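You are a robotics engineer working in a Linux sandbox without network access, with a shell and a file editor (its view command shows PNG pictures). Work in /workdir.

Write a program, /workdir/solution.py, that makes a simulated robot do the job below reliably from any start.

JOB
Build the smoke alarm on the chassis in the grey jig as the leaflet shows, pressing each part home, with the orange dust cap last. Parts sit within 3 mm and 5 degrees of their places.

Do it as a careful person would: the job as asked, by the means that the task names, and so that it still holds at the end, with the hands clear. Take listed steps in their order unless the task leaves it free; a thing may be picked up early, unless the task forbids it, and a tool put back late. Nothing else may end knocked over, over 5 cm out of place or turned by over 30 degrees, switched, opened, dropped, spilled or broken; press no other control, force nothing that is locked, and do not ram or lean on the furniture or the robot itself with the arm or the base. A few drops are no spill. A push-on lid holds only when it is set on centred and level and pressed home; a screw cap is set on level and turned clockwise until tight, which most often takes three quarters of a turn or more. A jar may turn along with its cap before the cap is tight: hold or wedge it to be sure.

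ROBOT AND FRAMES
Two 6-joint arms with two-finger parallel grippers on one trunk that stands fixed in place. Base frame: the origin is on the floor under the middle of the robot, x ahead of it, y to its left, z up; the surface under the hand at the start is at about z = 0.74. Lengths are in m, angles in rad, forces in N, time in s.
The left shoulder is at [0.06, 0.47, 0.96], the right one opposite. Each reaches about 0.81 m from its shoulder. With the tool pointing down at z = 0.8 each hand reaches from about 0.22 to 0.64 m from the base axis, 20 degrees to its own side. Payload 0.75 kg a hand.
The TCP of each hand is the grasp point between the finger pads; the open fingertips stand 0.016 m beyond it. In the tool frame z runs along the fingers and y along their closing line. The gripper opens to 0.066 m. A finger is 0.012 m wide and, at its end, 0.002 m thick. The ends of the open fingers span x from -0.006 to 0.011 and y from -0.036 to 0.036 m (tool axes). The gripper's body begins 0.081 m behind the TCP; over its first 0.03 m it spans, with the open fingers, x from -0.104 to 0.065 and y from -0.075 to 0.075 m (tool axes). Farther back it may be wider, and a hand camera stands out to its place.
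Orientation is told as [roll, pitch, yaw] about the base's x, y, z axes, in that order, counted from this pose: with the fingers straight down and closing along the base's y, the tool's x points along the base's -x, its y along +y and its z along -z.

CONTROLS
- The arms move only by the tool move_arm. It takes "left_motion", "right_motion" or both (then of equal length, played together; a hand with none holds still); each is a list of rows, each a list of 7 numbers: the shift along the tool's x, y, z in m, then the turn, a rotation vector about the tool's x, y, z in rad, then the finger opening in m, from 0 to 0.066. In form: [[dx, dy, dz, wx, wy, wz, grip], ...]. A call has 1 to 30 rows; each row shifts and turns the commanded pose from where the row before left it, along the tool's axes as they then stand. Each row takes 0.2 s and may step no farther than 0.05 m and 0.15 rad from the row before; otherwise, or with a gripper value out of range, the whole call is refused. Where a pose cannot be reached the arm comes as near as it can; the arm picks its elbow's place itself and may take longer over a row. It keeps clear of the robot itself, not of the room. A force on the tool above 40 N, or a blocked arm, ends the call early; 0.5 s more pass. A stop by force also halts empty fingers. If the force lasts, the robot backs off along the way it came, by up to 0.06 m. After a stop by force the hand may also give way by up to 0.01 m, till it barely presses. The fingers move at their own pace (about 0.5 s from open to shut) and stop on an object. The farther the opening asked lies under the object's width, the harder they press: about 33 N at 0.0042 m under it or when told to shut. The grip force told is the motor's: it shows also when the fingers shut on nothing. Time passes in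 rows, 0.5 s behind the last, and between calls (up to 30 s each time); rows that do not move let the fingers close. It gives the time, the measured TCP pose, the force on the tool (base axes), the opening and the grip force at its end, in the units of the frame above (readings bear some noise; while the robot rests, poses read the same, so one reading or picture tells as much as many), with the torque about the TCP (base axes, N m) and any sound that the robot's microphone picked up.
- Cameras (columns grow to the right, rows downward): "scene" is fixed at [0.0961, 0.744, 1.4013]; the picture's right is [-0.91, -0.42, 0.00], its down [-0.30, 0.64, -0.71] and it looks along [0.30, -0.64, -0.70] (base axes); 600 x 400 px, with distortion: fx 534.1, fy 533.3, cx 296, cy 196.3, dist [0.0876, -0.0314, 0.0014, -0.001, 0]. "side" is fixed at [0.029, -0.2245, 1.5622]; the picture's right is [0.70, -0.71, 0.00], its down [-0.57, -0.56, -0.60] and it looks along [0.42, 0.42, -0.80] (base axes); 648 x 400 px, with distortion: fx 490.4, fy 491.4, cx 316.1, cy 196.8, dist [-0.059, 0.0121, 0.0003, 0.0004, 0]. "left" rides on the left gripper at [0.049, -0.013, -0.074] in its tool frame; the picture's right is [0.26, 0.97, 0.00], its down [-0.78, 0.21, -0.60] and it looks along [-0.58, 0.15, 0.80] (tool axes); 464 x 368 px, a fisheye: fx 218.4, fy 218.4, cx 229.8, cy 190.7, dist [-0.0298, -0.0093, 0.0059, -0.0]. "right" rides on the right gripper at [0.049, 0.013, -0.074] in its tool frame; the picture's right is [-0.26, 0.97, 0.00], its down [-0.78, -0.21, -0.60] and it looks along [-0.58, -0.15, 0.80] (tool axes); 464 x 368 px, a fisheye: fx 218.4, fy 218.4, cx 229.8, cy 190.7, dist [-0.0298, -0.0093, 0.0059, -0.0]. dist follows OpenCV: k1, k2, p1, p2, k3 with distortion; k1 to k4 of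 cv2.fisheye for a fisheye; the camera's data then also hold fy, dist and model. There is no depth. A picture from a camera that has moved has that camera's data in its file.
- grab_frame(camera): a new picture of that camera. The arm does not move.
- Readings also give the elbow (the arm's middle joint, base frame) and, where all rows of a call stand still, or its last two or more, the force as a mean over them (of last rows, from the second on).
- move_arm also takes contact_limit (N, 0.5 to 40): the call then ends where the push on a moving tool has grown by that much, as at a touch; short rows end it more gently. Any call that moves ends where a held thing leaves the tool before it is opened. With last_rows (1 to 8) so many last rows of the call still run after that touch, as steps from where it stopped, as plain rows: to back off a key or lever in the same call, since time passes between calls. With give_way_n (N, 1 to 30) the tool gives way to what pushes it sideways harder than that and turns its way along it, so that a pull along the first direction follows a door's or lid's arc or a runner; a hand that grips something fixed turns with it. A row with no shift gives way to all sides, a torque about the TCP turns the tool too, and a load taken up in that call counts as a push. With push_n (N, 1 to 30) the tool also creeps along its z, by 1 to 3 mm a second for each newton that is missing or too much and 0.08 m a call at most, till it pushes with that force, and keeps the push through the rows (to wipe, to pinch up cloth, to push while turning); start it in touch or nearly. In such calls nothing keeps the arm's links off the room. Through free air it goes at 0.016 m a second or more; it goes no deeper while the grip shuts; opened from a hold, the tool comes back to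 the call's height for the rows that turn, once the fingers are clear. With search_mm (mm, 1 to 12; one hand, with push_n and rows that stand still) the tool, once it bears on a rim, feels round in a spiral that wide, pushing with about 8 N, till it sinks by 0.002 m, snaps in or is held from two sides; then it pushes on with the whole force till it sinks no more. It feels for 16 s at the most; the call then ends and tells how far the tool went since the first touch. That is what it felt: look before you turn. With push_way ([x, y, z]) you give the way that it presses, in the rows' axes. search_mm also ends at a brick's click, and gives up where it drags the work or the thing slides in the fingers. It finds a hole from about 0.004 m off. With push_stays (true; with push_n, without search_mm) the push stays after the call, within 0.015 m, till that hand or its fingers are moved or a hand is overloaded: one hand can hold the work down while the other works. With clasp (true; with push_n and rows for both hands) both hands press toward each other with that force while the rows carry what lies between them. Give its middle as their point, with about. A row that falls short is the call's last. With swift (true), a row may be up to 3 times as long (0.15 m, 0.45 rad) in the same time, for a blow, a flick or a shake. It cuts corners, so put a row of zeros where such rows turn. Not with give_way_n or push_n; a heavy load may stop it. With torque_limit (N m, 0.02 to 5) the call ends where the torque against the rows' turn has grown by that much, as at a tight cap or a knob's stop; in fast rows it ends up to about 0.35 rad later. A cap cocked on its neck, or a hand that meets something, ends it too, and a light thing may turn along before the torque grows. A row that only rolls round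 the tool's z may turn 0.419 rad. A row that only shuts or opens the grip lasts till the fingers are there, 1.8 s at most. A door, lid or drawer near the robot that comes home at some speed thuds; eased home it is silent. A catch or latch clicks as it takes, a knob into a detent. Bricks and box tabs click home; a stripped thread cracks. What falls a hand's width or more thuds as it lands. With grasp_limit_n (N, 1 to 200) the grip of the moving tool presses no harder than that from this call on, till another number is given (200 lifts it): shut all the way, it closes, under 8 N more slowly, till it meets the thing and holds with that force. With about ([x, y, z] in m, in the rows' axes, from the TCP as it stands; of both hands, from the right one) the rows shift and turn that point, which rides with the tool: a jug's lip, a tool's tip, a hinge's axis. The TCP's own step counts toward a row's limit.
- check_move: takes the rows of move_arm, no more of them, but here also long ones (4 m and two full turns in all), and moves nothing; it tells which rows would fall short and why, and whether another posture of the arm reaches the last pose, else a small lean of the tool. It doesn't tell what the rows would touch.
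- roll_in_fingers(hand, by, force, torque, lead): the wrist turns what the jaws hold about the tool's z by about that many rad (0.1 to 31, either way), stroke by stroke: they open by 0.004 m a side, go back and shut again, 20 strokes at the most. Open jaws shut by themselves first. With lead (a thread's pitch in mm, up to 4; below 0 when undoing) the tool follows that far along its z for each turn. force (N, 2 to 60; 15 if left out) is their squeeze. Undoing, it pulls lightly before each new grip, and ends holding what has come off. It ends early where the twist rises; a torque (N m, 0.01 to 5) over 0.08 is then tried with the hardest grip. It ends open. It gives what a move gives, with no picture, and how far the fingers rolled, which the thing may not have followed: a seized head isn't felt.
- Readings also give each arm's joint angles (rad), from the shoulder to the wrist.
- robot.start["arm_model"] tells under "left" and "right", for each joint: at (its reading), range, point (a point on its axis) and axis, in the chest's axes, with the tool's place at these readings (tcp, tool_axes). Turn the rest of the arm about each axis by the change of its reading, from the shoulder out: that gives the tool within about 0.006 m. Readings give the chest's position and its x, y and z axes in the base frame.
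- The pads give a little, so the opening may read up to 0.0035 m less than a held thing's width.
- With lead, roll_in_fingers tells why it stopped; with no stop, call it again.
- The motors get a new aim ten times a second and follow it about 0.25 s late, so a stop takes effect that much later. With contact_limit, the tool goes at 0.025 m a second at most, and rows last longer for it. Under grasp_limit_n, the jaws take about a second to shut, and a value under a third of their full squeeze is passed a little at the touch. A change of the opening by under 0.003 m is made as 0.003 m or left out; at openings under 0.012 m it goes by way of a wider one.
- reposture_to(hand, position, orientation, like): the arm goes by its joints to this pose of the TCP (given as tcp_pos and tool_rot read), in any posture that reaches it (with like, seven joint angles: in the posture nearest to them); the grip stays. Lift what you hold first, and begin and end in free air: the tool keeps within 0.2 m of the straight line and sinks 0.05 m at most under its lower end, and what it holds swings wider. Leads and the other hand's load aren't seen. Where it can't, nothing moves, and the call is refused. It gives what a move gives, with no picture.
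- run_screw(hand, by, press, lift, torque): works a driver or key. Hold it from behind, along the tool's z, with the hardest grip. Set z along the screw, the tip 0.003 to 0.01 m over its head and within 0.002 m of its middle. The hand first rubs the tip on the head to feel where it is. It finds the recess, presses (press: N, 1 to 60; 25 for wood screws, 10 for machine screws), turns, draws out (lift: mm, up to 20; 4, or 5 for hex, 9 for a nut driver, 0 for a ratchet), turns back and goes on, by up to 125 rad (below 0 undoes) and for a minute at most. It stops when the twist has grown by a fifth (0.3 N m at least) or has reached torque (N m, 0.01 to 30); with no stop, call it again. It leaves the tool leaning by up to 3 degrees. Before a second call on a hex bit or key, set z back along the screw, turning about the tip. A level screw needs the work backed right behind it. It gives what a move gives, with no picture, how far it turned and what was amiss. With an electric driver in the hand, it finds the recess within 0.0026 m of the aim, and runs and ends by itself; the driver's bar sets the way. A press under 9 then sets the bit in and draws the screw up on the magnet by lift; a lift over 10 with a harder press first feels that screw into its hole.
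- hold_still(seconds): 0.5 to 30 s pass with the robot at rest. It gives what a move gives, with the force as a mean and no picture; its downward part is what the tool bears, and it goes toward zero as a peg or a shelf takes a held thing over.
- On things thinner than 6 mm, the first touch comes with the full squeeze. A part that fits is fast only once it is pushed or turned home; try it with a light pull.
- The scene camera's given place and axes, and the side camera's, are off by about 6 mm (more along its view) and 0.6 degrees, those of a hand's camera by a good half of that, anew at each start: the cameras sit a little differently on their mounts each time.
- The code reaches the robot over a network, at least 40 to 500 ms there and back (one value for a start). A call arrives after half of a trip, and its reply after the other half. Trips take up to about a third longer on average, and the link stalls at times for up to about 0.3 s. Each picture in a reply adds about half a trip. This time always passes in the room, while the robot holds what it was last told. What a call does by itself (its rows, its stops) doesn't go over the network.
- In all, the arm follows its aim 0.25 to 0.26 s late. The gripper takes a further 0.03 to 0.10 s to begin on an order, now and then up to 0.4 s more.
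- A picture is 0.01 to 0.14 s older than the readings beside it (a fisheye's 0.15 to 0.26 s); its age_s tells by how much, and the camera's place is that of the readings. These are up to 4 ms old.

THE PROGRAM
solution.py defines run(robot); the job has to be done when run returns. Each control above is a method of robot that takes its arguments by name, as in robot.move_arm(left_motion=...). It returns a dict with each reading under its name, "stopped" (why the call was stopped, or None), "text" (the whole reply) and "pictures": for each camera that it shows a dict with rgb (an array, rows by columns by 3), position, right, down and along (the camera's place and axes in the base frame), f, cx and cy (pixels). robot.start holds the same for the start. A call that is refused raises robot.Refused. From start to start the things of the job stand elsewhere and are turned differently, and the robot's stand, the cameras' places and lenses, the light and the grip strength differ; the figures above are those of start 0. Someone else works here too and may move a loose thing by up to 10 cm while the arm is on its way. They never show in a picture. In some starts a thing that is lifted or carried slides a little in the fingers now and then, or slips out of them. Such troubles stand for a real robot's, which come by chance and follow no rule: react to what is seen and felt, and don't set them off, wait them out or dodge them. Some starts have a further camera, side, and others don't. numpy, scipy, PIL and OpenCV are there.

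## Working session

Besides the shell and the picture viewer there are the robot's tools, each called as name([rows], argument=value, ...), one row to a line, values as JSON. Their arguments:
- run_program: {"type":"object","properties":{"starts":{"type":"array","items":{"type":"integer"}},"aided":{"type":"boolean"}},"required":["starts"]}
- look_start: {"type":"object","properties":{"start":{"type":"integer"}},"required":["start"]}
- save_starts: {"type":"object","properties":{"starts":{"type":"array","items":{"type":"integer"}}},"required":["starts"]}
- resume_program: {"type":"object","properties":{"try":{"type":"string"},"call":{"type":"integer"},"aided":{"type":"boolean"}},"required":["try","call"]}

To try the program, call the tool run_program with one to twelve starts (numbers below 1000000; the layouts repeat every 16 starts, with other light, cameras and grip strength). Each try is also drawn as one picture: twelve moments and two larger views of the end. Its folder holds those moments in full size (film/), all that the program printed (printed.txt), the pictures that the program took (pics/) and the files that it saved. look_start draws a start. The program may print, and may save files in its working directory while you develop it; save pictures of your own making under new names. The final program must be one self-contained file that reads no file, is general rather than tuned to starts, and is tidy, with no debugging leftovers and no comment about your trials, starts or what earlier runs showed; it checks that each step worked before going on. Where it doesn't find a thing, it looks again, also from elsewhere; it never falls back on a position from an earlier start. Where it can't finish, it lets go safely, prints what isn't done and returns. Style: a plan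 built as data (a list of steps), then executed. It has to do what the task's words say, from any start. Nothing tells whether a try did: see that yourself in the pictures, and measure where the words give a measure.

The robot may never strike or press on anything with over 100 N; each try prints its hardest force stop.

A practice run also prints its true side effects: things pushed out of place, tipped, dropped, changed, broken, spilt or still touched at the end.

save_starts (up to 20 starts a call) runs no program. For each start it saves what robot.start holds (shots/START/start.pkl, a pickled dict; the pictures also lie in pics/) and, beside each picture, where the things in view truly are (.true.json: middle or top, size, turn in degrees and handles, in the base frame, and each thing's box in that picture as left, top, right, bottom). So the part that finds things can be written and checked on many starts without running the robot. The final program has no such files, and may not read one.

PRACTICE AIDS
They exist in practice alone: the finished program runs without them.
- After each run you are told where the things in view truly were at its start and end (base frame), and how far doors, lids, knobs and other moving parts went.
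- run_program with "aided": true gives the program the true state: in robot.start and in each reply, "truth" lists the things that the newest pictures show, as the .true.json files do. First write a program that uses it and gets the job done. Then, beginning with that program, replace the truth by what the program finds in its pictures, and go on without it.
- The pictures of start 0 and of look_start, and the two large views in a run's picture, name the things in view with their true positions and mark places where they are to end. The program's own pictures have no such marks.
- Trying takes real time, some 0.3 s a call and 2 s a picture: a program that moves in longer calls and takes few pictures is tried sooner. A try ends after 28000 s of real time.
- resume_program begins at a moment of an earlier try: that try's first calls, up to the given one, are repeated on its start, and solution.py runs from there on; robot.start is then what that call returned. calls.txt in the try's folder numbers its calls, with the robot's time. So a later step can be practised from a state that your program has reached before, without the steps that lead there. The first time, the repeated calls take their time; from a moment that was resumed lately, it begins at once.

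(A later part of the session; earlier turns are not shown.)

```bash
cd /workdir && cat src/i_scout.py && cat src/c_models.py
```

```text
from h_bench import *  # dev

# ---------------------------------------------------------------- finding things

SWEEP = [(0.32, 0.36), (0.56, 0.36), (0.56, 0.12), (0.32, 0.12),
         (0.32, -0.34), (0.56, -0.34), (0.56, -0.11), (0.32, -0.11)]


class Scout(Bench):
    def sweep(self, points, distance):
        """Pictures from above the points, each taken by the hand of its side."""
        views = []
        for x, y in points:
            with contextlib.suppress(Setback):
                views.append(self.look_at(np.array([x, y, TABLE]), distance, [self.hands[int(y < 0)]]))
        if not views:
            raise Setback("the hands could not look about")
        return views

    def survey(self):
        """Measures the fingers and the arms' errors, and finds everything on the table."""
        for hand in self.hands:
            self.park(hand)
            hand.find_fingers(hand.look())
            for opening in (0.04, 0.02, OPEN):
                hand.set_grip(opening)
                hand.look().observe(hand.fingers, least=0.3)
        views = self.sweep(SWEEP, 0.2)
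        chart = Chart(views)
        self.ground = unknown_heights(chart.bare)
        self.explained = chart.bare
        candidates = chart.candidates(CHASSIS, self.ground[::2, ::2] < TABLE + 0.1, 3)
        if not any(self.find_chassis(place) for _, place in candidates):
            raise Setback("the chassis was not found")
        for hand in sorted(self.hands, key=lambda hand: hand in self.parked):
            self.calibrate(hand)
        trace_survey(self, views)  # dev
        self.take_stock(Chart(views))

    def find_chassis(self, place):
        self.base.pose = None
        view = self.look_at(place, 0.16)
        fit = view.recognise(self.base, place, [], 0.05)
        if fit.score > 0.55:
            view.adopt(self.base, fit)
            self.base.rest_on([TABLE], np.inf)
            self.explain([self.base])
        return fit.score > 0.55

    def calibrate(self, hand):
        """Views of the chassis from several sides tell how far the arm is from its readings."""
        lines, good = [], 0
        for distance in (0.15, 0.11, 0.08, 0.11, 0.13, 0.09):
            view = self.look_at(self.base.middle, distance, [hand], lines)
            lines.append(view.sight(self.base.middle))
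            good += view.observe(self.base, least=0.55)
            if good == 4:
                return
        raise Setback(f"the {hand.side} hand's camera did not make out the chassis")

    def table_edge(self):
        ahead = np.abs(GRID[0, :, 1] - self.base.middle[1]) < 0.3
        return np.median(GRID[(self.open_table & (GRID[..., 0] > 0.17)).argmax(0)[ahead], 0, 0])

    def odds(self):
        """Where a part may lie: on the table about the chassis, and not on what stands tall."""
        far = np.maximum(norm(GRID - self.base.middle) - 0.35, 0)
        on_table = GRID[..., 0] > self.table_edge() + 0.008
        return np.exp(-(far / 0.15) ** 2) * (self.ground[::2, ::2] < TABLE + 0.065) * on_table

    def support(self, kind, place):
        """The height of what a part of that kind would lie on."""
        under = [thing for thing in self.standing() if thing.fitted or thing not in self.parts]
        offsets = np.random.default_rng(0).normal(0, 0.45 * kind.radius, (200, 2))
        return np.percentile(Relief(bare_table(), under).height(place[:2] + offsets, 0), 60)

    def take_stock(self, chart):
        """Gives each thing the place on the chart that fits it best, the large ones first."""
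        self.open_table = self.explained = chart.bare
        self.table_top = chart.seen & (GRID[..., 0] > self.table_edge() + 0.02)
        self.explain([self.base])
        odds = self.odds()
        for fixture in self.fixtures:
            score, pose = chart.fixture(fixture.kind, odds * ~footprints(self.standing(), 0))
            trace("fixture", fixture.name, score, pose[:2, 3] / MM, np.arctan2(pose[1, 0], pose[0, 0]) / DEG)  # dev
            if score > (0.35 if fixture.kind is HOLDER else 0.48):
                fixture.put(pose, spread(2 * MM, 1))
        for least in (0.22, 0.06):
            unplaced = sorted((part for part in self.parts if part.pose is None), key=lambda part: -part.kind.radius)
            for _, group in itertools.groupby(unplaced, lambda part: part.kind.small or part):
                self.place(list(group), chart, odds, least)
        self.explain(self.standing())

    def beside(self, place):
        """The things near a place, but for a part that is only supposed to lie there."""
        return [thing for thing in self.near(place)
                if thing.identified or thing not in self.parts or norm(thing.middle - place) > 0.012]

    def sightings(self, part, chart, odds, count, least):
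        """The likely places of a part on the chart, each with a score, the view that shows it and the fit."""
        for score, place in chart.candidates(part.kind, odds, count):
            for view in chart.views_of(place)[:2]:
                fit = view.recognise(part, place, self.beside(place), 0.012, self.support(part.kind, place))
                if score * fit.proof > least:
                    yield score * fit.proof, place, view, fit

    def place(self, parts, chart, odds, least):
        """Shares out the likely places among parts of one size so that they match best together."""
        odds = odds * ~footprints([thing for thing in self.standing() if thing not in self.fixtures], 0.004)
        choices = [[(0, None, None, None), *self.sightings(part, chart, odds, 6 if part.kind.slender else 3, least)]
                   for part in parts]

        def worth(choice):
            pairs = itertools.combinations([place for score, place, _, _ in choice if score], 2)
            return all(norm(a - b) > 0.016 for a, b in pairs) * sum(sighting[0] for sighting in choice)

        for part, (score, _, view, fit) in zip(parts, max(itertools.product(*choices), key=worth)):
            if score:
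                view.adopt(part, fit)
                part.rest_on([self.support(part.kind, part.middle)], np.inf)
                trace("stock", part.name, score, part.middle / MM)  # dev

    def examine(self, part, place):
        """Takes the part's pose about a place, from two sides; tells whether it is there."""
        kind, distance = part.kind, 0.035 + 0.8 * part.kind.radius
        view = self.look_at(place, distance + 0.015)
        others = self.beside(place)
        self.observe_alarm(view, place)
        support = self.support(kind, place)
        fit = view.recognise(part, place, others, 0.025, support)
        if part.identified and part.pose is not None:
            followed = view.match(part, others)
            fit = followed if followed.proof > fit.proof - 0.05 else fit
        taken = part.identified and Relief(self.ground, []).height(place, 2) > TABLE + 0.03
        if fit.proof < (0.5 if taken else 0.25) or fit.outline < 0.5:
            return False
        place = apply(view.camera @ fit.pose, kind.middle)
        for rival in self.parts:
            alike = rival is not part and abs(np.log(rival.kind.radius / kind.radius)) < 0.16
            if alike and not (part.identified or rival.identified):
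                rival_fit = view.recognise(rival, place, others, 0.003, support)
                if rival_fit.proof > max(fit.proof + 0.02, 0.48 if kind.small else 0.62) and rival_fit.outline > 0.6:
                    part.pose = None if rival.pose is None else kind.resting(kind.rests[0], 0, rival.middle)
                    view.adopt(rival, rival_fit)
                    trace("RIVAL", part.name, fit.proof, rival.name, rival_fit.proof)  # dev
                    return False
        view.adopt(part, fit)
        second = self.look_at(part.middle, distance, [view.hand], [view.sight(part.middle)])
        self.observe_alarm(second, part.middle)
        if not second.observe(part, others) or self.floats(part):
            return False
        if kind.ends_alike:
            self.tell_ends(part, [view, second], others)
        if kind.slender:
            part.rest_on([], 25)
        if support < ON_ALARM and part.rest_on(self.floors(part.middle)) and part.bottom < TABLE + 1.5 * MM:
            self.open_table = self.open_table | footprints([part], 0.014)
        part.identified = True
        self.explain([part], 0.024)
        trace_truth(self, part)  # dev
        return True

    def floors(self, place):
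        """The heights of the level surfaces that may lie under a place."""
        holder, outside = self.things[HOLDER], 0
        if holder.pose is not None:
            outside = float((np.abs(apply(inv(holder.pose), place)) - HOLDER.points.max(0))[:2].max())
        return [TABLE] * (outside > -0.016) + [ON_HOLDER] * (outside < 0.016)

    def floats(self, part):
        under = Relief(bare_table(), [thing for thing in self.standing() if thing is not part]).height(part.middle, 12)
        return part.bottom > under + 0.018

    def tell_ends(self, part, views, others):
        """Makes sure which end of a part is which, with more views if it lies so that they look alike."""
        lying, votes = abs(part.pose[2, 2]) < 0.5, np.zeros(2)
        for count in range(4):
            if count == len(views):
                if votes[1] > 6 or not lying:
                    break
                views.append(self.look_at(part.middle, 0.04, unlike=[view.sight(part.middle) for view in views]))
            fit = views[count].match(part, others)
            if fit.score > 0.4:
                votes += views[count].matcher(part, fit.pose, others, 12).compare(fit.pose, part.kind.upended(fit.pose))
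        trace("ENDS", part.name, lying, votes, len(views))  # dev
        if votes[0] < (0 if lying else -0.25 * votes[1] - 1):
            part.put(part.kind.upended(part.pose), spread(2 * MM, 3))

    def observe_alarm(self, view, place):
        """Refines the poses of the chassis and of the large parts on it, if the picture is of that place."""
        if norm(place - self.base.middle) < 0.07:
            covered = self.things[COVER].fitted
            for thing in (self.base, self.things[COVER if covered else BOARD]):
                if thing is self.base or thing.fitted:
                    view.observe(thing, self.near(self.base.middle, 0.03), least=0.4)

    def find(self, part):
        """Looks for the part where it was, then round that place, then all over the table."""
        last = self.base.middle if part.pose is None else part.middle
        if any(part.pose is not None and self.examine(part, part.middle) for _ in range(2)):
            return
        part.pose = None
        around = last[:2] + 0.06 * np.array([(-1, 0), (0.5, 0.87), (0.5, -0.87)])
        for points, distance, reach in (around, 0.16, 0.11), (SWEEP, 0.2, 1), (np.add(SWEEP, (0.04, -0.06)), 0.15, 1):
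            chart = Chart(self.sweep(points, distance))
            others = [thing for thing in self.standing() if thing not in self.fixtures]
            odds = self.odds() * (1 - 0.4 * footprints(others, 0.004))
            odds *= np.exp(-(np.maximum(norm(GRID - last) - reach, 0) / 0.05) ** 2)
            ranked = sorted(self.sightings(part, chart, odds, 6, 0.08), key=lambda sighting: -sighting[0])
            trace("search", part.name, [(s[0], s[1] / MM) for s in ranked])  # dev
            for place in list(dict.fromkeys(tuple(place) for _, place, _, _ in ranked))[:3]:
                if self.examine(part, np.array(place)):
                    return
                part.pose = None
        raise Setback(f"the {part.name} was not found")
from b_vision import *  # dev

# ---------------------------------------------------------------- the things of the job, in mm

WHITE, GREY, DARK, BLACK = (175, 172, 182), (66, 68, 72), (48, 50, 54), (30, 31, 35)
RED, ORANGE, YELLOW, BRASS = (145, 28, 28), (185, 90, 38), (170, 138, 36), (165, 125, 30)
GREEN, BLUE, STEEL = (38, 82, 55), (42, 72, 142), (170, 170, 170)
WOOD, PINK = (165, 148, 108), (170, 122, 140)


def prism(outline, z0, z1, colour):
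    return Convex([(x, y, z) for x, y in outline for z in (z0, z1)], colour)


def block(x, y, width, depth, z0, z1, colour):
    return prism([(x + i * width / 2, y + j * depth / 2) for i in (-1, 1) for j in (-1, 1)], z0, z1, colour)


def rod(x, y, radius, z0, z1, colour):
    return Lathe([(0, z0), (radius, z0), (radius, z1), (0, z1)], colour, (x, y, 0))


def tube(x, y, inner, outer, z0, z1, colour):
    return Lathe([(inner, z0), (outer, z0), (outer, z1), (inner, z1), (inner, z0)], colour, (x, y, 0))


def chassis_solids():
    return [
        block(0, 0, 124.9, 114.9, 0, 7.8, GREY), block(0, 0, 164, 24.3, 0, 4, GREY),
        rod(-72.2, 0, 4.3, 4, 6.5, STEEL), rod(72.2, 0, 4.3, 4, 6.5, STEEL),
        Lathe([(50.5, 14.3), (50.5, 17.4), (47, 17.4), (47, 23.8), (44.1, 23.8), (44.1, 17.9), (0, 17.9)], WHITE),
        *[block(x, 0, 4.1, 40, 17, 20.6, WHITE) for x in (-32, 0, 28)],
        *[block(x, 29.75, 5.4, 2.7, 17, 23.7, WHITE) for x in (-21, 15)],
        Lathe([(3.1, 17), (3.1, 24.2), (0.8, 26.9), (0, 26.9)], WHITE, (34.5, 22.4, 0)),
        tube(-19.55, -33.85, 3.4, 5, 17, 29.2, [DARK, DARK, GREY, (22, 22, 24)]),
        tube(19.55, -33.85, 3.4, 5, 17, 29.2, [RED, RED, (165, 40, 38), (65, 10, 10)]),
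        *[rod(x, -33.85, 3.4, 17.9, 18.4, BLACK) for x in (-19.55, 19.55)],
        block(0, -48.85, 3.7, 3.7, 14.3, 17.6, RED)]


def board_solids():
    outline = [(-39.9, -17.4), (-39.9, 17.2), (-31.7, 27.6), (22.3, 27.6), (40.2, 10.2), (40.2, -17.4),
               (32.1, -27.6), (-31.8, -27.6)]
    chips = [(-13.8, 23.5, 5.7, 2.7), (8.2, 24, 7.8, 2.5), (-11.8, -23.7, 8.5, 4), (4.1, -24.1, 3.5, 2.8),
             (14.1, -23.1, 4.6, 4.8)]
    solids = [prism(outline, 0, 1.6, GREEN), tube(0, 0, 17.7, 19.5, 1, 3.4, BLACK),
              tube(30.6, 0, 8.5, 9.6, 1, 5.4, BLACK), block(-30.5, 0, 12.1, 36.8, 1, 2.7, DARK),
              block(-30.5, 19.1, 10.5, 0.9, 1, 14.7, RED), block(-30.5, -19.1, 10.5, 0.9, 1, 14.7, STEEL)]
    solids += [block(-30.5 + x, y, 2.2, 3.5, 1, 7.9, BLACK) for x in (-9.9, 9.9) for y in (-11, 11)]
    solids += [block(*chip, 1, 3.8, DARK) for chip in chips]
    for y, colour in ((-6.8, YELLOW), (6.8, BLUE)):
        for side in (-1, 1):
            solids += [block(side * 7, y, 1.6, 11.6, 1, 5.5, colour), block(0, y + side * 5, 12.4, 1.6, 1, 5.5, colour)]
    return solids


def optic_solids(colour):
    return [block(0, 0, 12, 8, 0, 16, colour),
            Lathe([(0, -4.1), (2.1, -4.1), (2.1, 4.1), (0, 4.1)], (18, 18, 20), (0, 0, 11), rx(np.pi / 2))]


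def cover_solids():
    holes = [(-19.7, -33.8, 5.4), (19.5, -33.8, 4)]
    return [
        Lathe([(50.5, 0), (50.5, 24.6), (48.7, 27.7), (23.8, 29.7)], WHITE, holes=holes),
        Lathe([(23.8, 29.7), (23.8, 47.4), (21.7, 49), (0, 49)], WHITE),
        block(0, 0, 33.9, 18.8, 48, 49.1, (130, 45, 48)), block(0, -50.1, 3.8, 1.2, 0.7, 19.8, RED),
        *[block(0, y, 22.8, 4.5, 48, 49.15, (165, 100, 105)) for y in (-3.4, 3.4)],
        *[Lathe([(r, 28), (r, 26.5), (r, 15), (0, 15)], [WHITE, BLACK, BLACK], (x, y, 0)) for x, y, r in holes],
        *[Lathe([(r + 0.6, 29.8), (r - 0.6, 29.8)], BLACK, arc=14 * DEG) for r in (32.9, 36.3, 39.8)]]


def holder_solids():
    shaded = (120, 80, 92)
    solids = [block(0, 0, 124, 236, 0, 6, PINK)]
    solids += [block(x, y, 2.5, 3.5, 6, 15, shaded) for x in (21, 41) for y in (18, 39)]
    for x in (-31, 31):
        solids += [tube(x, -30.5, 3.5, 5.7, 6, 13.8, [shaded, shaded, PINK, DARK]), rod(x, -30.5, 3.5, 6, 6.2, DARK)]
        solids += [block(x + i * 7.7, -87, 2, 13.4, 6, 11, shaded) for i in (-1, 1)]
        solids += [block(x, -87 + i * 5.7, 17.4, 2, 6, 11, shaded) for i in (-1, 1)]
    return solids


def cup_solids(radius, inner, height, colours):
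    """A round part that is open at the bottom."""
    return [Lathe([(0, height - 2), (inner, height - 2), (inner, 0), (radius, 0), (radius, height), (0, height)],
                  colours)]


def finger_solids(gap):
    """Both fingers in the hand's frame, whose origin lies between the very tips."""
    pieces = [[(-5, 0, 2), (5, 0, 2), (16.4, -54.1, 18.8), (7.2, -59.4, 20.4), (0, -14.9, 6.6)],
              [(-5, 0, 2), (0, 0, 2), (0.5, -14.9, 6.6), (-24.7, -72.9, 24.7), (-29.7, -70.8, 24)],
              [(16.4, -54.1, 18.8), (24.4, -63.7, 19.8), (24.7, -71, 18.5), (19.9, -76.5, 18.5), (18, -67, 18.5),
               (7.2, -59.4, 18.8)],
              [(-23.7, -72.9, 18.5), (16.8, -72.9, 18.5), (-23.7, -96, 18.5), (16.8, -96, 18.5)]]
    inner = gap / MM / 2 + 0.2
    return [Convex([(x, side * (inner - 0.096 * z + out), z) for x, z, thick in piece for out in (0, thick)],
                   (30, 29, 29)) for piece in pieces for side in (-1, 1)]


ON_SIDE, ON_BACK, ON_HEAD = np.eye(3)
STANDING = -ON_HEAD
ROUND_RESTS = STANDING, ON_BACK, ON_HEAD
BOX_RESTS = ON_BACK, STANDING, ON_SIDE, ON_HEAD
ROUND = 48
ON_HOLDER, ON_ALARM = TABLE + 6 * MM, TABLE + 16 * MM


@dataclass
class Pinch:
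    """A way to close on a part: along which of its axes, on what width and about which point."""
    axis: int
    width: float
    point: tuple
    thin_walled: bool = False

    def __post_init__(self):
        self.width, self.point = self.width * MM, np.array(self.point) * MM
        self.opening = min(self.width + 16 * MM, OPEN)
        self.squeeze, self.give = (14, 9 * MM) if self.thin_walled else (200, 4.5 * MM)


@dataclass(eq=False)
class Kind:
    """A sort of part: how it looks and rests, and where the fingers take it."""
    name: str
    solids: list
    rests: tuple = (STANDING,)
    pinches: tuple = ()
    symmetry: int = 1

    def __post_init__(self):
        self.round = self.symmetry == ROUND
        self.points = points_of(self.solids)
        self.middle = (self.points.min(0) + self.points.max(0)) / 2
        self.radius = norm(self.points - self.middle).max()
        self.girth = np.median(np.ptp(self.points, axis=0))
        for pinch in self.pinches:
            pinch.round = pinch.thin_walled or self.round and pinch.axis != 2
        self.small = self.radius < 0.012
        self.slender = np.ptp(self.points[:, 2]) > 3 * np.ptp(self.points[:, 0])
        self.ends_alike = not self.slender and any(down is ON_HEAD for down in self.rests)

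    def upended(self, pose):
        """The pose with the part turned end for end."""
        return pose @ frame(rx(np.pi), 2 * self.middle * UP)

    def resting(self, down, yaw, place=(0, 0), support=TABLE):
        """The pose with that side down on a level support."""
        R = rz(yaw) @ swing(down, -UP)
        height = ((self.points - self.middle) @ down).max()
        return frame(R, np.r_[place[:2], support + height] - R @ self.middle)

    def alike(self, pose):
        """The poses that are all one to the part."""
        return pose @ frame(rz(np.arange(0, 360, 360 / self.symmetry) * DEG))

    def ways_to_rest(self, place=(0, 0), support=TABLE, step=30):
        """The poses in which it may rest, but for those that only its ends tell apart; on the alarm, also aslant."""
        yaws = np.arange(0, 360, 15 if self.radius > 0.04 else step) * DEG
        downs = list(self.rests[:-1 if self.ends_alike else None])
        if support > ON_ALARM:
            downs += [(a + b) / np.sqrt(2) for a, b in itertools.combinations(downs, 2) if a @ b == 0]
        return [self.resting(down, yaw, place, support) for down in downs
                for yaw in (yaws[:1] if self.round and abs(down[2]) == 1 else yaws)]


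OPTIC_PINCHES = Pinch(0, 12, (0, -0.8, 10)), Pinch(1, 8, (0, 0, 10.5)), Pinch(2, 16, (0, -0.8, 8))
CHASSIS = Kind("chassis", chassis_solids())
HOLDER = Kind("parts holder", holder_solids())
REST = Kind("board rest", [block(0, 0, 100, 40, 0, 4, PINK)] + [block(x, 0, 8, 40, 4, 14, PINK) for x in (-26, 26)])
BOARD = Kind("circuit board", board_solids(), pinches=(Pinch(1, 39.1, (-30.5, 0, 9)),))
SENSOR = Kind("yellow sensor", optic_solids(YELLOW), BOX_RESTS, OPTIC_PINCHES, 2)
EMITTER = Kind("blue emitter", optic_solids(BLUE), BOX_RESTS, OPTIC_PINCHES, 2)
CELL = Kind("cell", [Lathe([(0, -16.6), (8, -16.6), (8, 8.3), (8, 15.9), (2.3, 15.9), (2.3, 17), (0, 17)],
                           [0.8, (190, 190, 192)] + [RED] * 2 + [STEEL] * 2)],
            (ON_BACK, STANDING), (Pinch(1, 16, (0, 0, 0)), Pinch(2, 33.6, (0, 0, 0.2))), ROUND)
HORN = Kind("horn", [Lathe([(0, 0), (8, 0), (8, 14), (2, 14), (0, 14)], [BRASS] * 3 + [BLACK], polished=True)],
            ROUND_RESTS, (Pinch(1, 16, (0, 0, 8.5)), Pinch(2, 14, (0, 0, 7))), ROUND)
CHAMBER = Kind("smoke chamber", cup_solids(17, 15.5, 25.7, [(v, v, 1.1 * v) for v in (38, 8, 52, 20, 41)]),
               ROUND_RESTS, (Pinch(1, 34, (0, 0, 16)),), ROUND)
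SCREEN = Kind("insect screen", [tube(0, 0, 17.5, 19, 0, 19, [(135,) * 3, 0.95, (135,) * 3, 0.8])],
              (STANDING, ON_BACK), (Pinch(1, 38, (0, 0, 13)),), ROUND)
PIPE = Kind("light pipe", [rod(0, 0, 2.9, 0, 31, (155, 42, 40))],
            (STANDING, ON_BACK), (Pinch(1, 5.8, (0, 0, 21)),), ROUND)
PLUNGER = Kind("test plunger", [Lathe([(0, 0), (3, 0), (3, 12.4), (4.5, 12.4), (4.5, 32), (0, 32)], GREY)],
               ROUND_RESTS, (Pinch(1, 9, (0, 0, 22)),), ROUND)
COVER = Kind("cover", cover_solids(), pinches=(Pinch(1, 47.6, (0, 0, 39), True),))
CAP = Kind("dust cap", cup_solids(27, 24.5, 20.8, ORANGE), ROUND_RESTS, (Pinch(1, 54, (0, 0, 11), True),), ROUND)
```

```bash
cd /workdir && cat src/d_world.py && cat src/h_bench.py && cat t78.py
```

```text
from c_models import *  # dev

# ---------------------------------------------------------------- what is known, and how well


class Belief:
    """One Kalman filter over the errors of the arms and the poses of the things."""

    def __init__(self):
        self.covariance = np.zeros((0, 0))
        self.members = []

    def join(self, member, covariance):
        n, m = len(self.covariance), len(covariance)
        self.covariance = np.pad(self.covariance, (0, m))
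        member.slot = slice(n, n + m)
        self.members.append(member)
        self.reset(member, covariance)

    def reset(self, member, covariance):
        self.covariance[member.slot], self.covariance[:, member.slot] = 0, 0
        self.covariance[member.slot, member.slot] = covariance

    def widen(self, member, covariance):
        self.covariance[member.slot, member.slot] += covariance

    def rows(self, *blocks):
        """A measurement's Jacobian from pairs of a member and its block."""
        J = np.zeros((6, len(self.covariance)))
        for member, part in blocks:
            J[:, member.slot] += part
        return J

    def doubt(self, J):
        return J @ self.covariance @ J.T

    def surprise(self, J, information, pull):
        """The squared distance, in deviations, of a measurement from what was expected."""
        residual = np.linalg.lstsq(information, pull, rcond=1e-9)[0]
        return residual @ np.linalg.solve(np.eye(6) + information @ self.doubt(J), pull)

    def update(self, J, information, pull):
        """Takes in a measurement given as its information and that times its residual."""
        gain = self.covariance @ J.T @ np.linalg.inv(np.eye(6) + information @ self.doubt(J))
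        change = gain @ pull
        self.covariance = self.covariance - gain @ information @ J @ self.covariance
        self.covariance = (self.covariance + self.covariance.T) / 2
        for member in self.members:
            member.correct(change[member.slot])


class Thing:
    """A rigid thing. Its pose is in the base frame, or in the camera's frame of the hand that holds it."""

    def __init__(self, belief, kind):
        self.belief, self.kind, self.name = belief, kind, kind.name
        self.solids = kind.solids
        self.pose = self.holder = None
        self.fitted = self.identified = False
        belief.join(self, spread(0.1, 30))

    @property
    def middle(self):
        return apply(self.pose, self.kind.middle)

    @property
    def bottom(self):
        return apply(self.pose, self.kind.points)[:, 2].min()

    @property
    def top(self):
        return apply(self.pose, self.kind.points)[:, 2].max()

    def put(self, pose, covariance, holder=None):
        if self.kind.symmetry == 2 and not holder:
            pose = min(self.kind.alike(pose), key=lambda twin: twin[2, 0] + twin[2, 1])
        self.pose, self.holder = pose, holder
        self.belief.reset(self, covariance)

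    def correct(self, change):
        if self.pose is not None:
            self.pose = moved(self.pose, change, self.middle)

    def tie(self, carrier, pose, covariance):
        """Takes the thing as fixed to its carrier, at about that pose."""
        self.put(pose, spread(0.1, 30))
        lever = jacobian(lambda step: moved(carrier.pose, step, carrier.middle), np.zeros(6), self.middle)
        J = self.belief.rows((self, np.eye(6)), (carrier, -lever))
        self.belief.update(J, np.linalg.inv(covariance), np.zeros(6))

    def world_pose(self):
        return self.holder.camera() @ self.pose if self.holder else self.pose

    def nearest_rest(self):
        """The nearest way of resting: the side that is down, and the rotation that lays it level."""
        R = self.pose[:3, :3]
        if self.kind.round:
            below = R.T @ -UP
            R = R @ rz(np.arctan2(-below[0], below[1]))
        down = min(self.kind.rests, key=lambda side: (R @ side)[2])
        return down, swing(R @ down, -UP)

    def rest_on(self, supports, limit=14):
        """Takes the thing as level, and as on the likelier supports, if what was seen allows it; tells whether so."""
        down, level = self.nearest_rest()
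        bottom = self.middle[2] - ((self.kind.points - self.kind.middle) @ down).max()

        def measurement(heights):
            deviations = np.array([0.3 * MM + np.ptp(heights) / 2 if supports else np.inf, 0.4 * DEG, 0.4 * DEG])
            information = np.diag(np.r_[0, 0, deviations ** -2.0, 0])
            pull = information @ np.r_[0, 0, np.mean(heights) - bottom, logm(level)]
            return self.belief.rows((self, np.eye(6))), information, pull

        heights = np.array(supports or [bottom])
        surprises = np.array([self.belief.surprise(*measurement(height)) for height in heights])
        trace("rest", self.name, (heights - TABLE) / MM, surprises, (bottom - TABLE) / MM, logm(level) / DEG)  # dev
        if surprises.min() < limit:
            self.belief.update(*measurement(heights[surprises < surprises.min() + 5]))
        return surprises.min() < limit


class View:
    """A picture with its lens and, from a hand's camera, that hand."""
    lenses = {}

    def __init__(self, picture, hand=None):
        key = picture["f"], picture["cx"], picture["cy"], picture["rgb"].shape
        if key not in View.lenses:
            View.lenses[key] = Lens(picture)
        self.lens, self.rgb, self.hand = View.lenses[key], picture["rgb"], hand
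        axes = np.array([picture["right"], picture["down"], picture["along"]]).T
        self.stated = frame(Rotation.from_matrix(axes).as_matrix(), picture["position"])
        if hand:
            self.joints = inverse(hand.side, self.stated @ inv(hand.mount))[0]
            self.fingers = finger_solids(hand.gap)

    @property
    def camera(self):
        return self.hand.camera(self.joints) if self.hand else self.stated

    @property
    def up(self):
        return self.camera[2, :3]

    def sight(self, point):
        return (point - self.camera[:3, 3]) / norm(point - self.camera[:3, 3])

    def sees(self, thing):
        return thing.pose is not None and thing.holder in (None, self.hand)

    def pose_of(self, thing):
        return thing.pose if thing.holder else inv(self.camera) @ thing.pose

    def rows(self, thing):
        """How the thing's pose in this picture depends on what is not known exactly."""
        if thing.holder:
            return thing.belief.rows((thing, np.eye(6)))
        into_camera = np.kron(np.eye(2), self.camera[:3, :3].T)
        arm = jacobian(lambda errors: self.hand.camera(self.joints, errors), self.hand.errors, thing.middle)
        return thing.belief.rows((thing, into_camera), (self.hand, -into_camera @ arm))

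    def matcher(self, thing, pose, others, margin):
        bodies = [(other.solids, self.pose_of(other)) for other in others if other is not thing and self.sees(other)]
        if thing is not self.hand.fingers:
            bodies.append((self.fingers, self.hand.fingers.pose))
        return Matcher(self, thing.solids, thing.kind.middle, pose, bodies, margin, UP if thing.kind.round else None)

    def match(self, thing, others=(), leeway=0):
        """Fits the thing near where it is expected."""
        expected = self.pose_of(thing)
        doubt = thing.belief.doubt(self.rows(thing)) + leeway
        pixels = self.lens.focal[0] / norm(apply(expected, thing.kind.middle)) * np.sqrt(
            np.trace(doubt[:3, :3]) / 2 + np.trace(doubt[3:, 3:]) * thing.kind.radius ** 2 / 4)
        reach = int(min(3 * pixels + 2, 70))
        matcher = self.matcher(thing, expected, others, 12 + reach)
        if not matcher.visible:
            return Fit(expected)
        start = matcher.slide(expected, reach)[0] if pixels > 5 and not thing.holder else expected
        covariance = 4 * doubt + spread(0.5 * MM, 0.5)
        fit = matcher.align(start, expected, covariance, [COARSE] * int(pixels > 3) + [MEDIUM, FINE])
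        if pixels > 3 and (fit.score < 0.6 or thing.holder and self.shift(thing, fit) > 2):
            fit = max(fit, matcher.align(expected, expected, covariance, [MEDIUM, FINE]), key=lambda fit: fit.score)
        fit.pull = (fit.information + np.linalg.inv(covariance)) @ step_to(
            fit.pose, expected, apply(expected, thing.kind.middle))
        trace_fit(self, thing, matcher, fit, expected, pixels, others, doubt)  # dev
        return fit

    def evidence(self, thing, fit):
        """A fit as a measurement, trusted no more than the thing's size in the picture warrants."""
        sight = apply(fit.pose, thing.kind.middle)
        distance = norm(sight)
        size = self.lens.focal[0] * thing.kind.radius / distance
        floor = spread(0.0012 * distance, (0.45 / size + 0.002) / DEG)
        floor[:3, :3] += np.outer(sight, sight) * (1.2 * distance / self.lens.focal[0] / thing.kind.girth + 0.001) ** 2
        tilt = (140 if thing.kind.slender else 35) / size ** 2
        floor[3:, 3:] += (np.eye(3) - np.outer(sight, sight) / distance ** 2) * tilt ** 2
        soften = np.linalg.inv(np.eye(6) + fit.information @ floor * (4 if thing is self.hand.held else 1))
        return self.rows(thing), soften @ fit.information, soften @ fit.pull

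    def shift(self, thing, fit):
        """By how many pixels a fit lies from where the thing was expected."""
        before, after = (self.lens.project(apply(T, thing.kind.points)) for T in (self.pose_of(thing), fit.pose))
        return np.median(norm(after - before))

    def accept(self, thing, fit):
        thing.belief.update(*self.evidence(thing, fit))

    def observe(self, thing, others=(), least=0.45):
        """Refines the thing's pose from this picture; tells whether it was there."""
        fit = self.match(thing, others)
        if fit.score >= least:
            self.accept(thing, fit)
        return fit.score >= least

    def recognise(self, thing, place, others, reach, support=TABLE):
        """The best fit of the thing about a place, in any way that it can rest; upside down is less likely."""
        poses = [inv(self.camera) @ pose for pose in thing.kind.ways_to_rest(place, support)]
        pixels = int(min(reach * self.lens.focal[0] / norm(apply(poses[0], thing.kind.middle)), 90))
        matcher = self.matcher(thing, poses[0], others, 25 + pixels)
        tries = sorted([matcher.slide(pose, pixels) for pose in poses if matcher.visible], key=lambda found: -found[1])
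        fits, sides = [Fit(poses[0])], set()
        for rank, (pose, _) in enumerate(tries):
            side = tuple(np.round(self.up @ pose[:3, :3]))
            if rank > 2 and side in sides:
                continue
            sides.add(side)
            matcher = self.matcher(thing, pose, others, 16)
            if matcher.visible:
                fits.append(matcher.align(pose, pose, spread(6 * MM, 15), [COARSE, MEDIUM, FINE]))
                fits[-1].spill = matcher.spill(fits[-1].pose) if thing.kind.slender else 0.0
        trace("  recognise", thing.name, [(f.score, f.proof) for f in fits[1:]]); self.fits = fits[1:]  # dev
        return max(fits, key=lambda fit: fit.proof * (0.88 if self.up @ fit.pose[:3, 2] < -0.7 else 1))

    def adopt(self, thing, fit):
        """Takes a fit as all that is known of the thing."""
        thing.put(self.camera @ fit.pose, spread(40 * MM, 12))
        fit.pull = np.zeros(6)
        self.accept(thing, fit)
from g_survey import *  # dev

# ---------------------------------------------------------------- the bench, and moving over it


class Bench:
    """What stands where, and the ways of the hands between it all."""

    def __init__(self, robot, kinds):
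        self.belief = Belief()
        self.hands = [Hand(robot, self.belief, side) for side in SIDE]
        self.things = {kind: Thing(self.belief, kind) for kind in (CHASSIS, HOLDER, REST, *kinds)}
        self.base, self.fixtures = self.things[CHASSIS], [self.things[HOLDER], self.things[REST]]
        self.parts = [self.things[kind] for kind in kinds]
        for fixture in self.fixtures:
            fixture.solids = fixture.solids[1:]
        self.ground, self.felt = bare_table() + 0.07, bare_table()
        self.open_table = self.explained = None
        self.table_top = False
        self.parked = set()

    def standing(self):
        return [thing for thing in self.things.values() if thing.pose is not None and not thing.holder]

    def near(self, point, distance=0.06):
        """The things that may show beside the point in a picture."""
        return ([thing for thing in self.standing() if norm(thing.middle - point) < distance + thing.kind.radius]
                + [hand.held for hand in self.hands if hand.held])

    def relief(self, without=None):
        return Relief(np.maximum(self.ground, self.felt), [thing for thing in self.standing() if thing is not without])

    def note_snag(self, hand):
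        """Enters on the map that the fingertips have come down on something."""
        for tip in apply(hand.pose(), np.outer((-1, 1), (0, hand.gap / 2 + MM, 0))):
            row, column = (tip[:2] - AREA[0]) / MM
            cv2.circle(self.felt, (int(column), int(row)), 4, float(tip[2]), -1)

    def explain(self, things, margin=0.014):
        """Strikes the things and their shadows off the map of what is unknown."""
        self.explained = self.explained | footprints(things, margin)
        self.ground = unknown_heights(self.explained, self.table_top)

    def clear_along(self, hand, path, relief, margin):
        poses = np.array([hand.pose(q) for q in path])
        cloud = finger_cloud(hand.gap)
        if hand.held:
            cloud = np.vstack([cloud, apply(hand.in_hand(), hand.held.kind.points)])
        return min(relief.clearance(poses, cloud, margin).min(), relief.clearance(poses, BODY_CLOUD, 20).min())

    def travel(self, hand, goal):
        """Goes up as far as the way needs, across, and down to the goal."""
        for other in self.hands:
            if other is not hand:
                self.park(other)
        self.parked.discard(hand)
        relief, start = self.relief(), hand.pose()
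        for height in np.arange(min(start[2, 3], goal[2, 3]), TABLE + 0.25, 0.01):
            first, second = (raised(T, max(height - T[2, 3], 0)) for T in (start, goal))
            begin = hand.solve(first)[0]
            if self.clear_along(hand, [begin] + hand.line(begin, second, 0.012), relief, 15) > 0.016:
                break
        way = [first] * int(first[2, 3] > start[2, 3] + MM) + [second] * int(second[2, 3] > goal[2, 3] + MM)
        hand.go(*way, goal, still=2)

    def park(self, hand):
        if hand not in self.parked:
            start = hand.pose()
            rest = frame(rz(SIDE[hand.side] * 0.3) @ DOWN, (0.33, -SIDE[hand.side] * 0.40, 0.96))
            hand.go(raised(start, max(TABLE + 0.11 - start[2, 3], 0.002)), rest, still=0)
            self.parked.add(hand)

    def viewpoint(self, hands, point, distance, unlike=()):
        """The best hand and pose to see the point from, along none of the given lines of sight."""
        spin, lean = np.meshgrid(np.arange(0, 360, 15) * DEG, np.arange(-45, 46, 7.5) * DEG)
        R = (rz(spin) @ ry(lean) @ DOWN).reshape(-1, 3, 3)
        poses = frame(R, point - R @ [0.004 + 0.25 * distance, 0, distance])
        relief, options = self.relief(), []
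        room = np.minimum(relief.clearance(poses, finger_cloud(OPEN), 15), relief.clearance(poses, BODY_CLOUD, 25))
        for hand in hands:
            sight = point - (poses @ inv(hand.fingers.pose))[:, :3, 3]
            sight /= norm(sight)[:, None]
            cost = hand.strain(poses) + (np.arccos(-sight[:, 2]) / (35 * DEG)) ** 2 + 0.5 * (lean.ravel() / 0.5) ** 2
            cost += 0.4 * norm(hand.solve(poses)[0] - hand.joints) + (hand in self.parked)
            cost[room < 0.014] = np.inf
            for line in unlike:
                cost += 6 * np.maximum(1 - np.arccos(np.clip(sight @ line, -1, 1)) / (40 * DEG), 0)
            options.append((cost.min(), hand, poses[cost.argmin()]))
        cost, hand, pose = min(options, key=lambda option: option[0])
        if np.isfinite(cost):
            return hand, pose
        if distance > 0.3:
            raise Setback("there is no room to look")
        return self.viewpoint(hands, point, distance + 0.025, unlike)

    def look_at(self, point, distance, hands=None, unlike=()):
        hand, pose = self.viewpoint(hands or self.hands, point, distance, unlike)
        hand.grip = OPEN
        self.travel(hand, pose)
        return hand.look()
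from t73 import *
def score(run,n,y,x=.47):
    F=pics(run); view=View(load(F[n-1])); pose=inv(view.stated)@frame(rz(-np.pi/2),(x,y,.74))
    if norm(view.lens.project(apply(pose,CHASSIS.middle))-view.lens.centre)>150: return None
    jig=CHASSIS.solids[:4]
    M=Matcher(view,jig,CHASSIS.middle,pose,[],70,None); pose,s=M.slide(pose,40)
    M=Matcher(view,jig,CHASSIS.middle,pose,[],30,None); pose=M.align(pose,pose,spread(8*MM,4),[COARSE,COARSE,MEDIUM]).pose
    M=Matcher(view,CHASSIS.solids,CHASSIS.middle,pose,[],14,None); f=M.align(pose,pose,spread(2*MM,1),[MEDIUM,FINE])
    a=np.arange(36)*10*DEG
    def bright(P):
        px=np.clip(view.lens.project(apply(pose,P*MM)).round().astype(int),0,np.array(view.lens.size)-1); return view.rgb[px[:,1],px[:,0]].mean(1)
    ring=bright(np.c_[47*np.cos(a),47*np.sin(a),np.full(36,21)]); cor=bright(np.array([(i*53,j*48,7.8) for i in(-1,1) for j in(-1,1)]))
    return n,round(f.edges,2),round(f.colour,2),round(f.score,2),round(np.percentile(ring,70)/np.median(cor),2)
for n in list(range(10,20))+[270,271]+list(range(338,352)): print(score('036_start207',n,.09))
N=len(pics('036_start209'))
for n in range(N-36,N,3): print('cover',score('036_start209',n,.09))
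```

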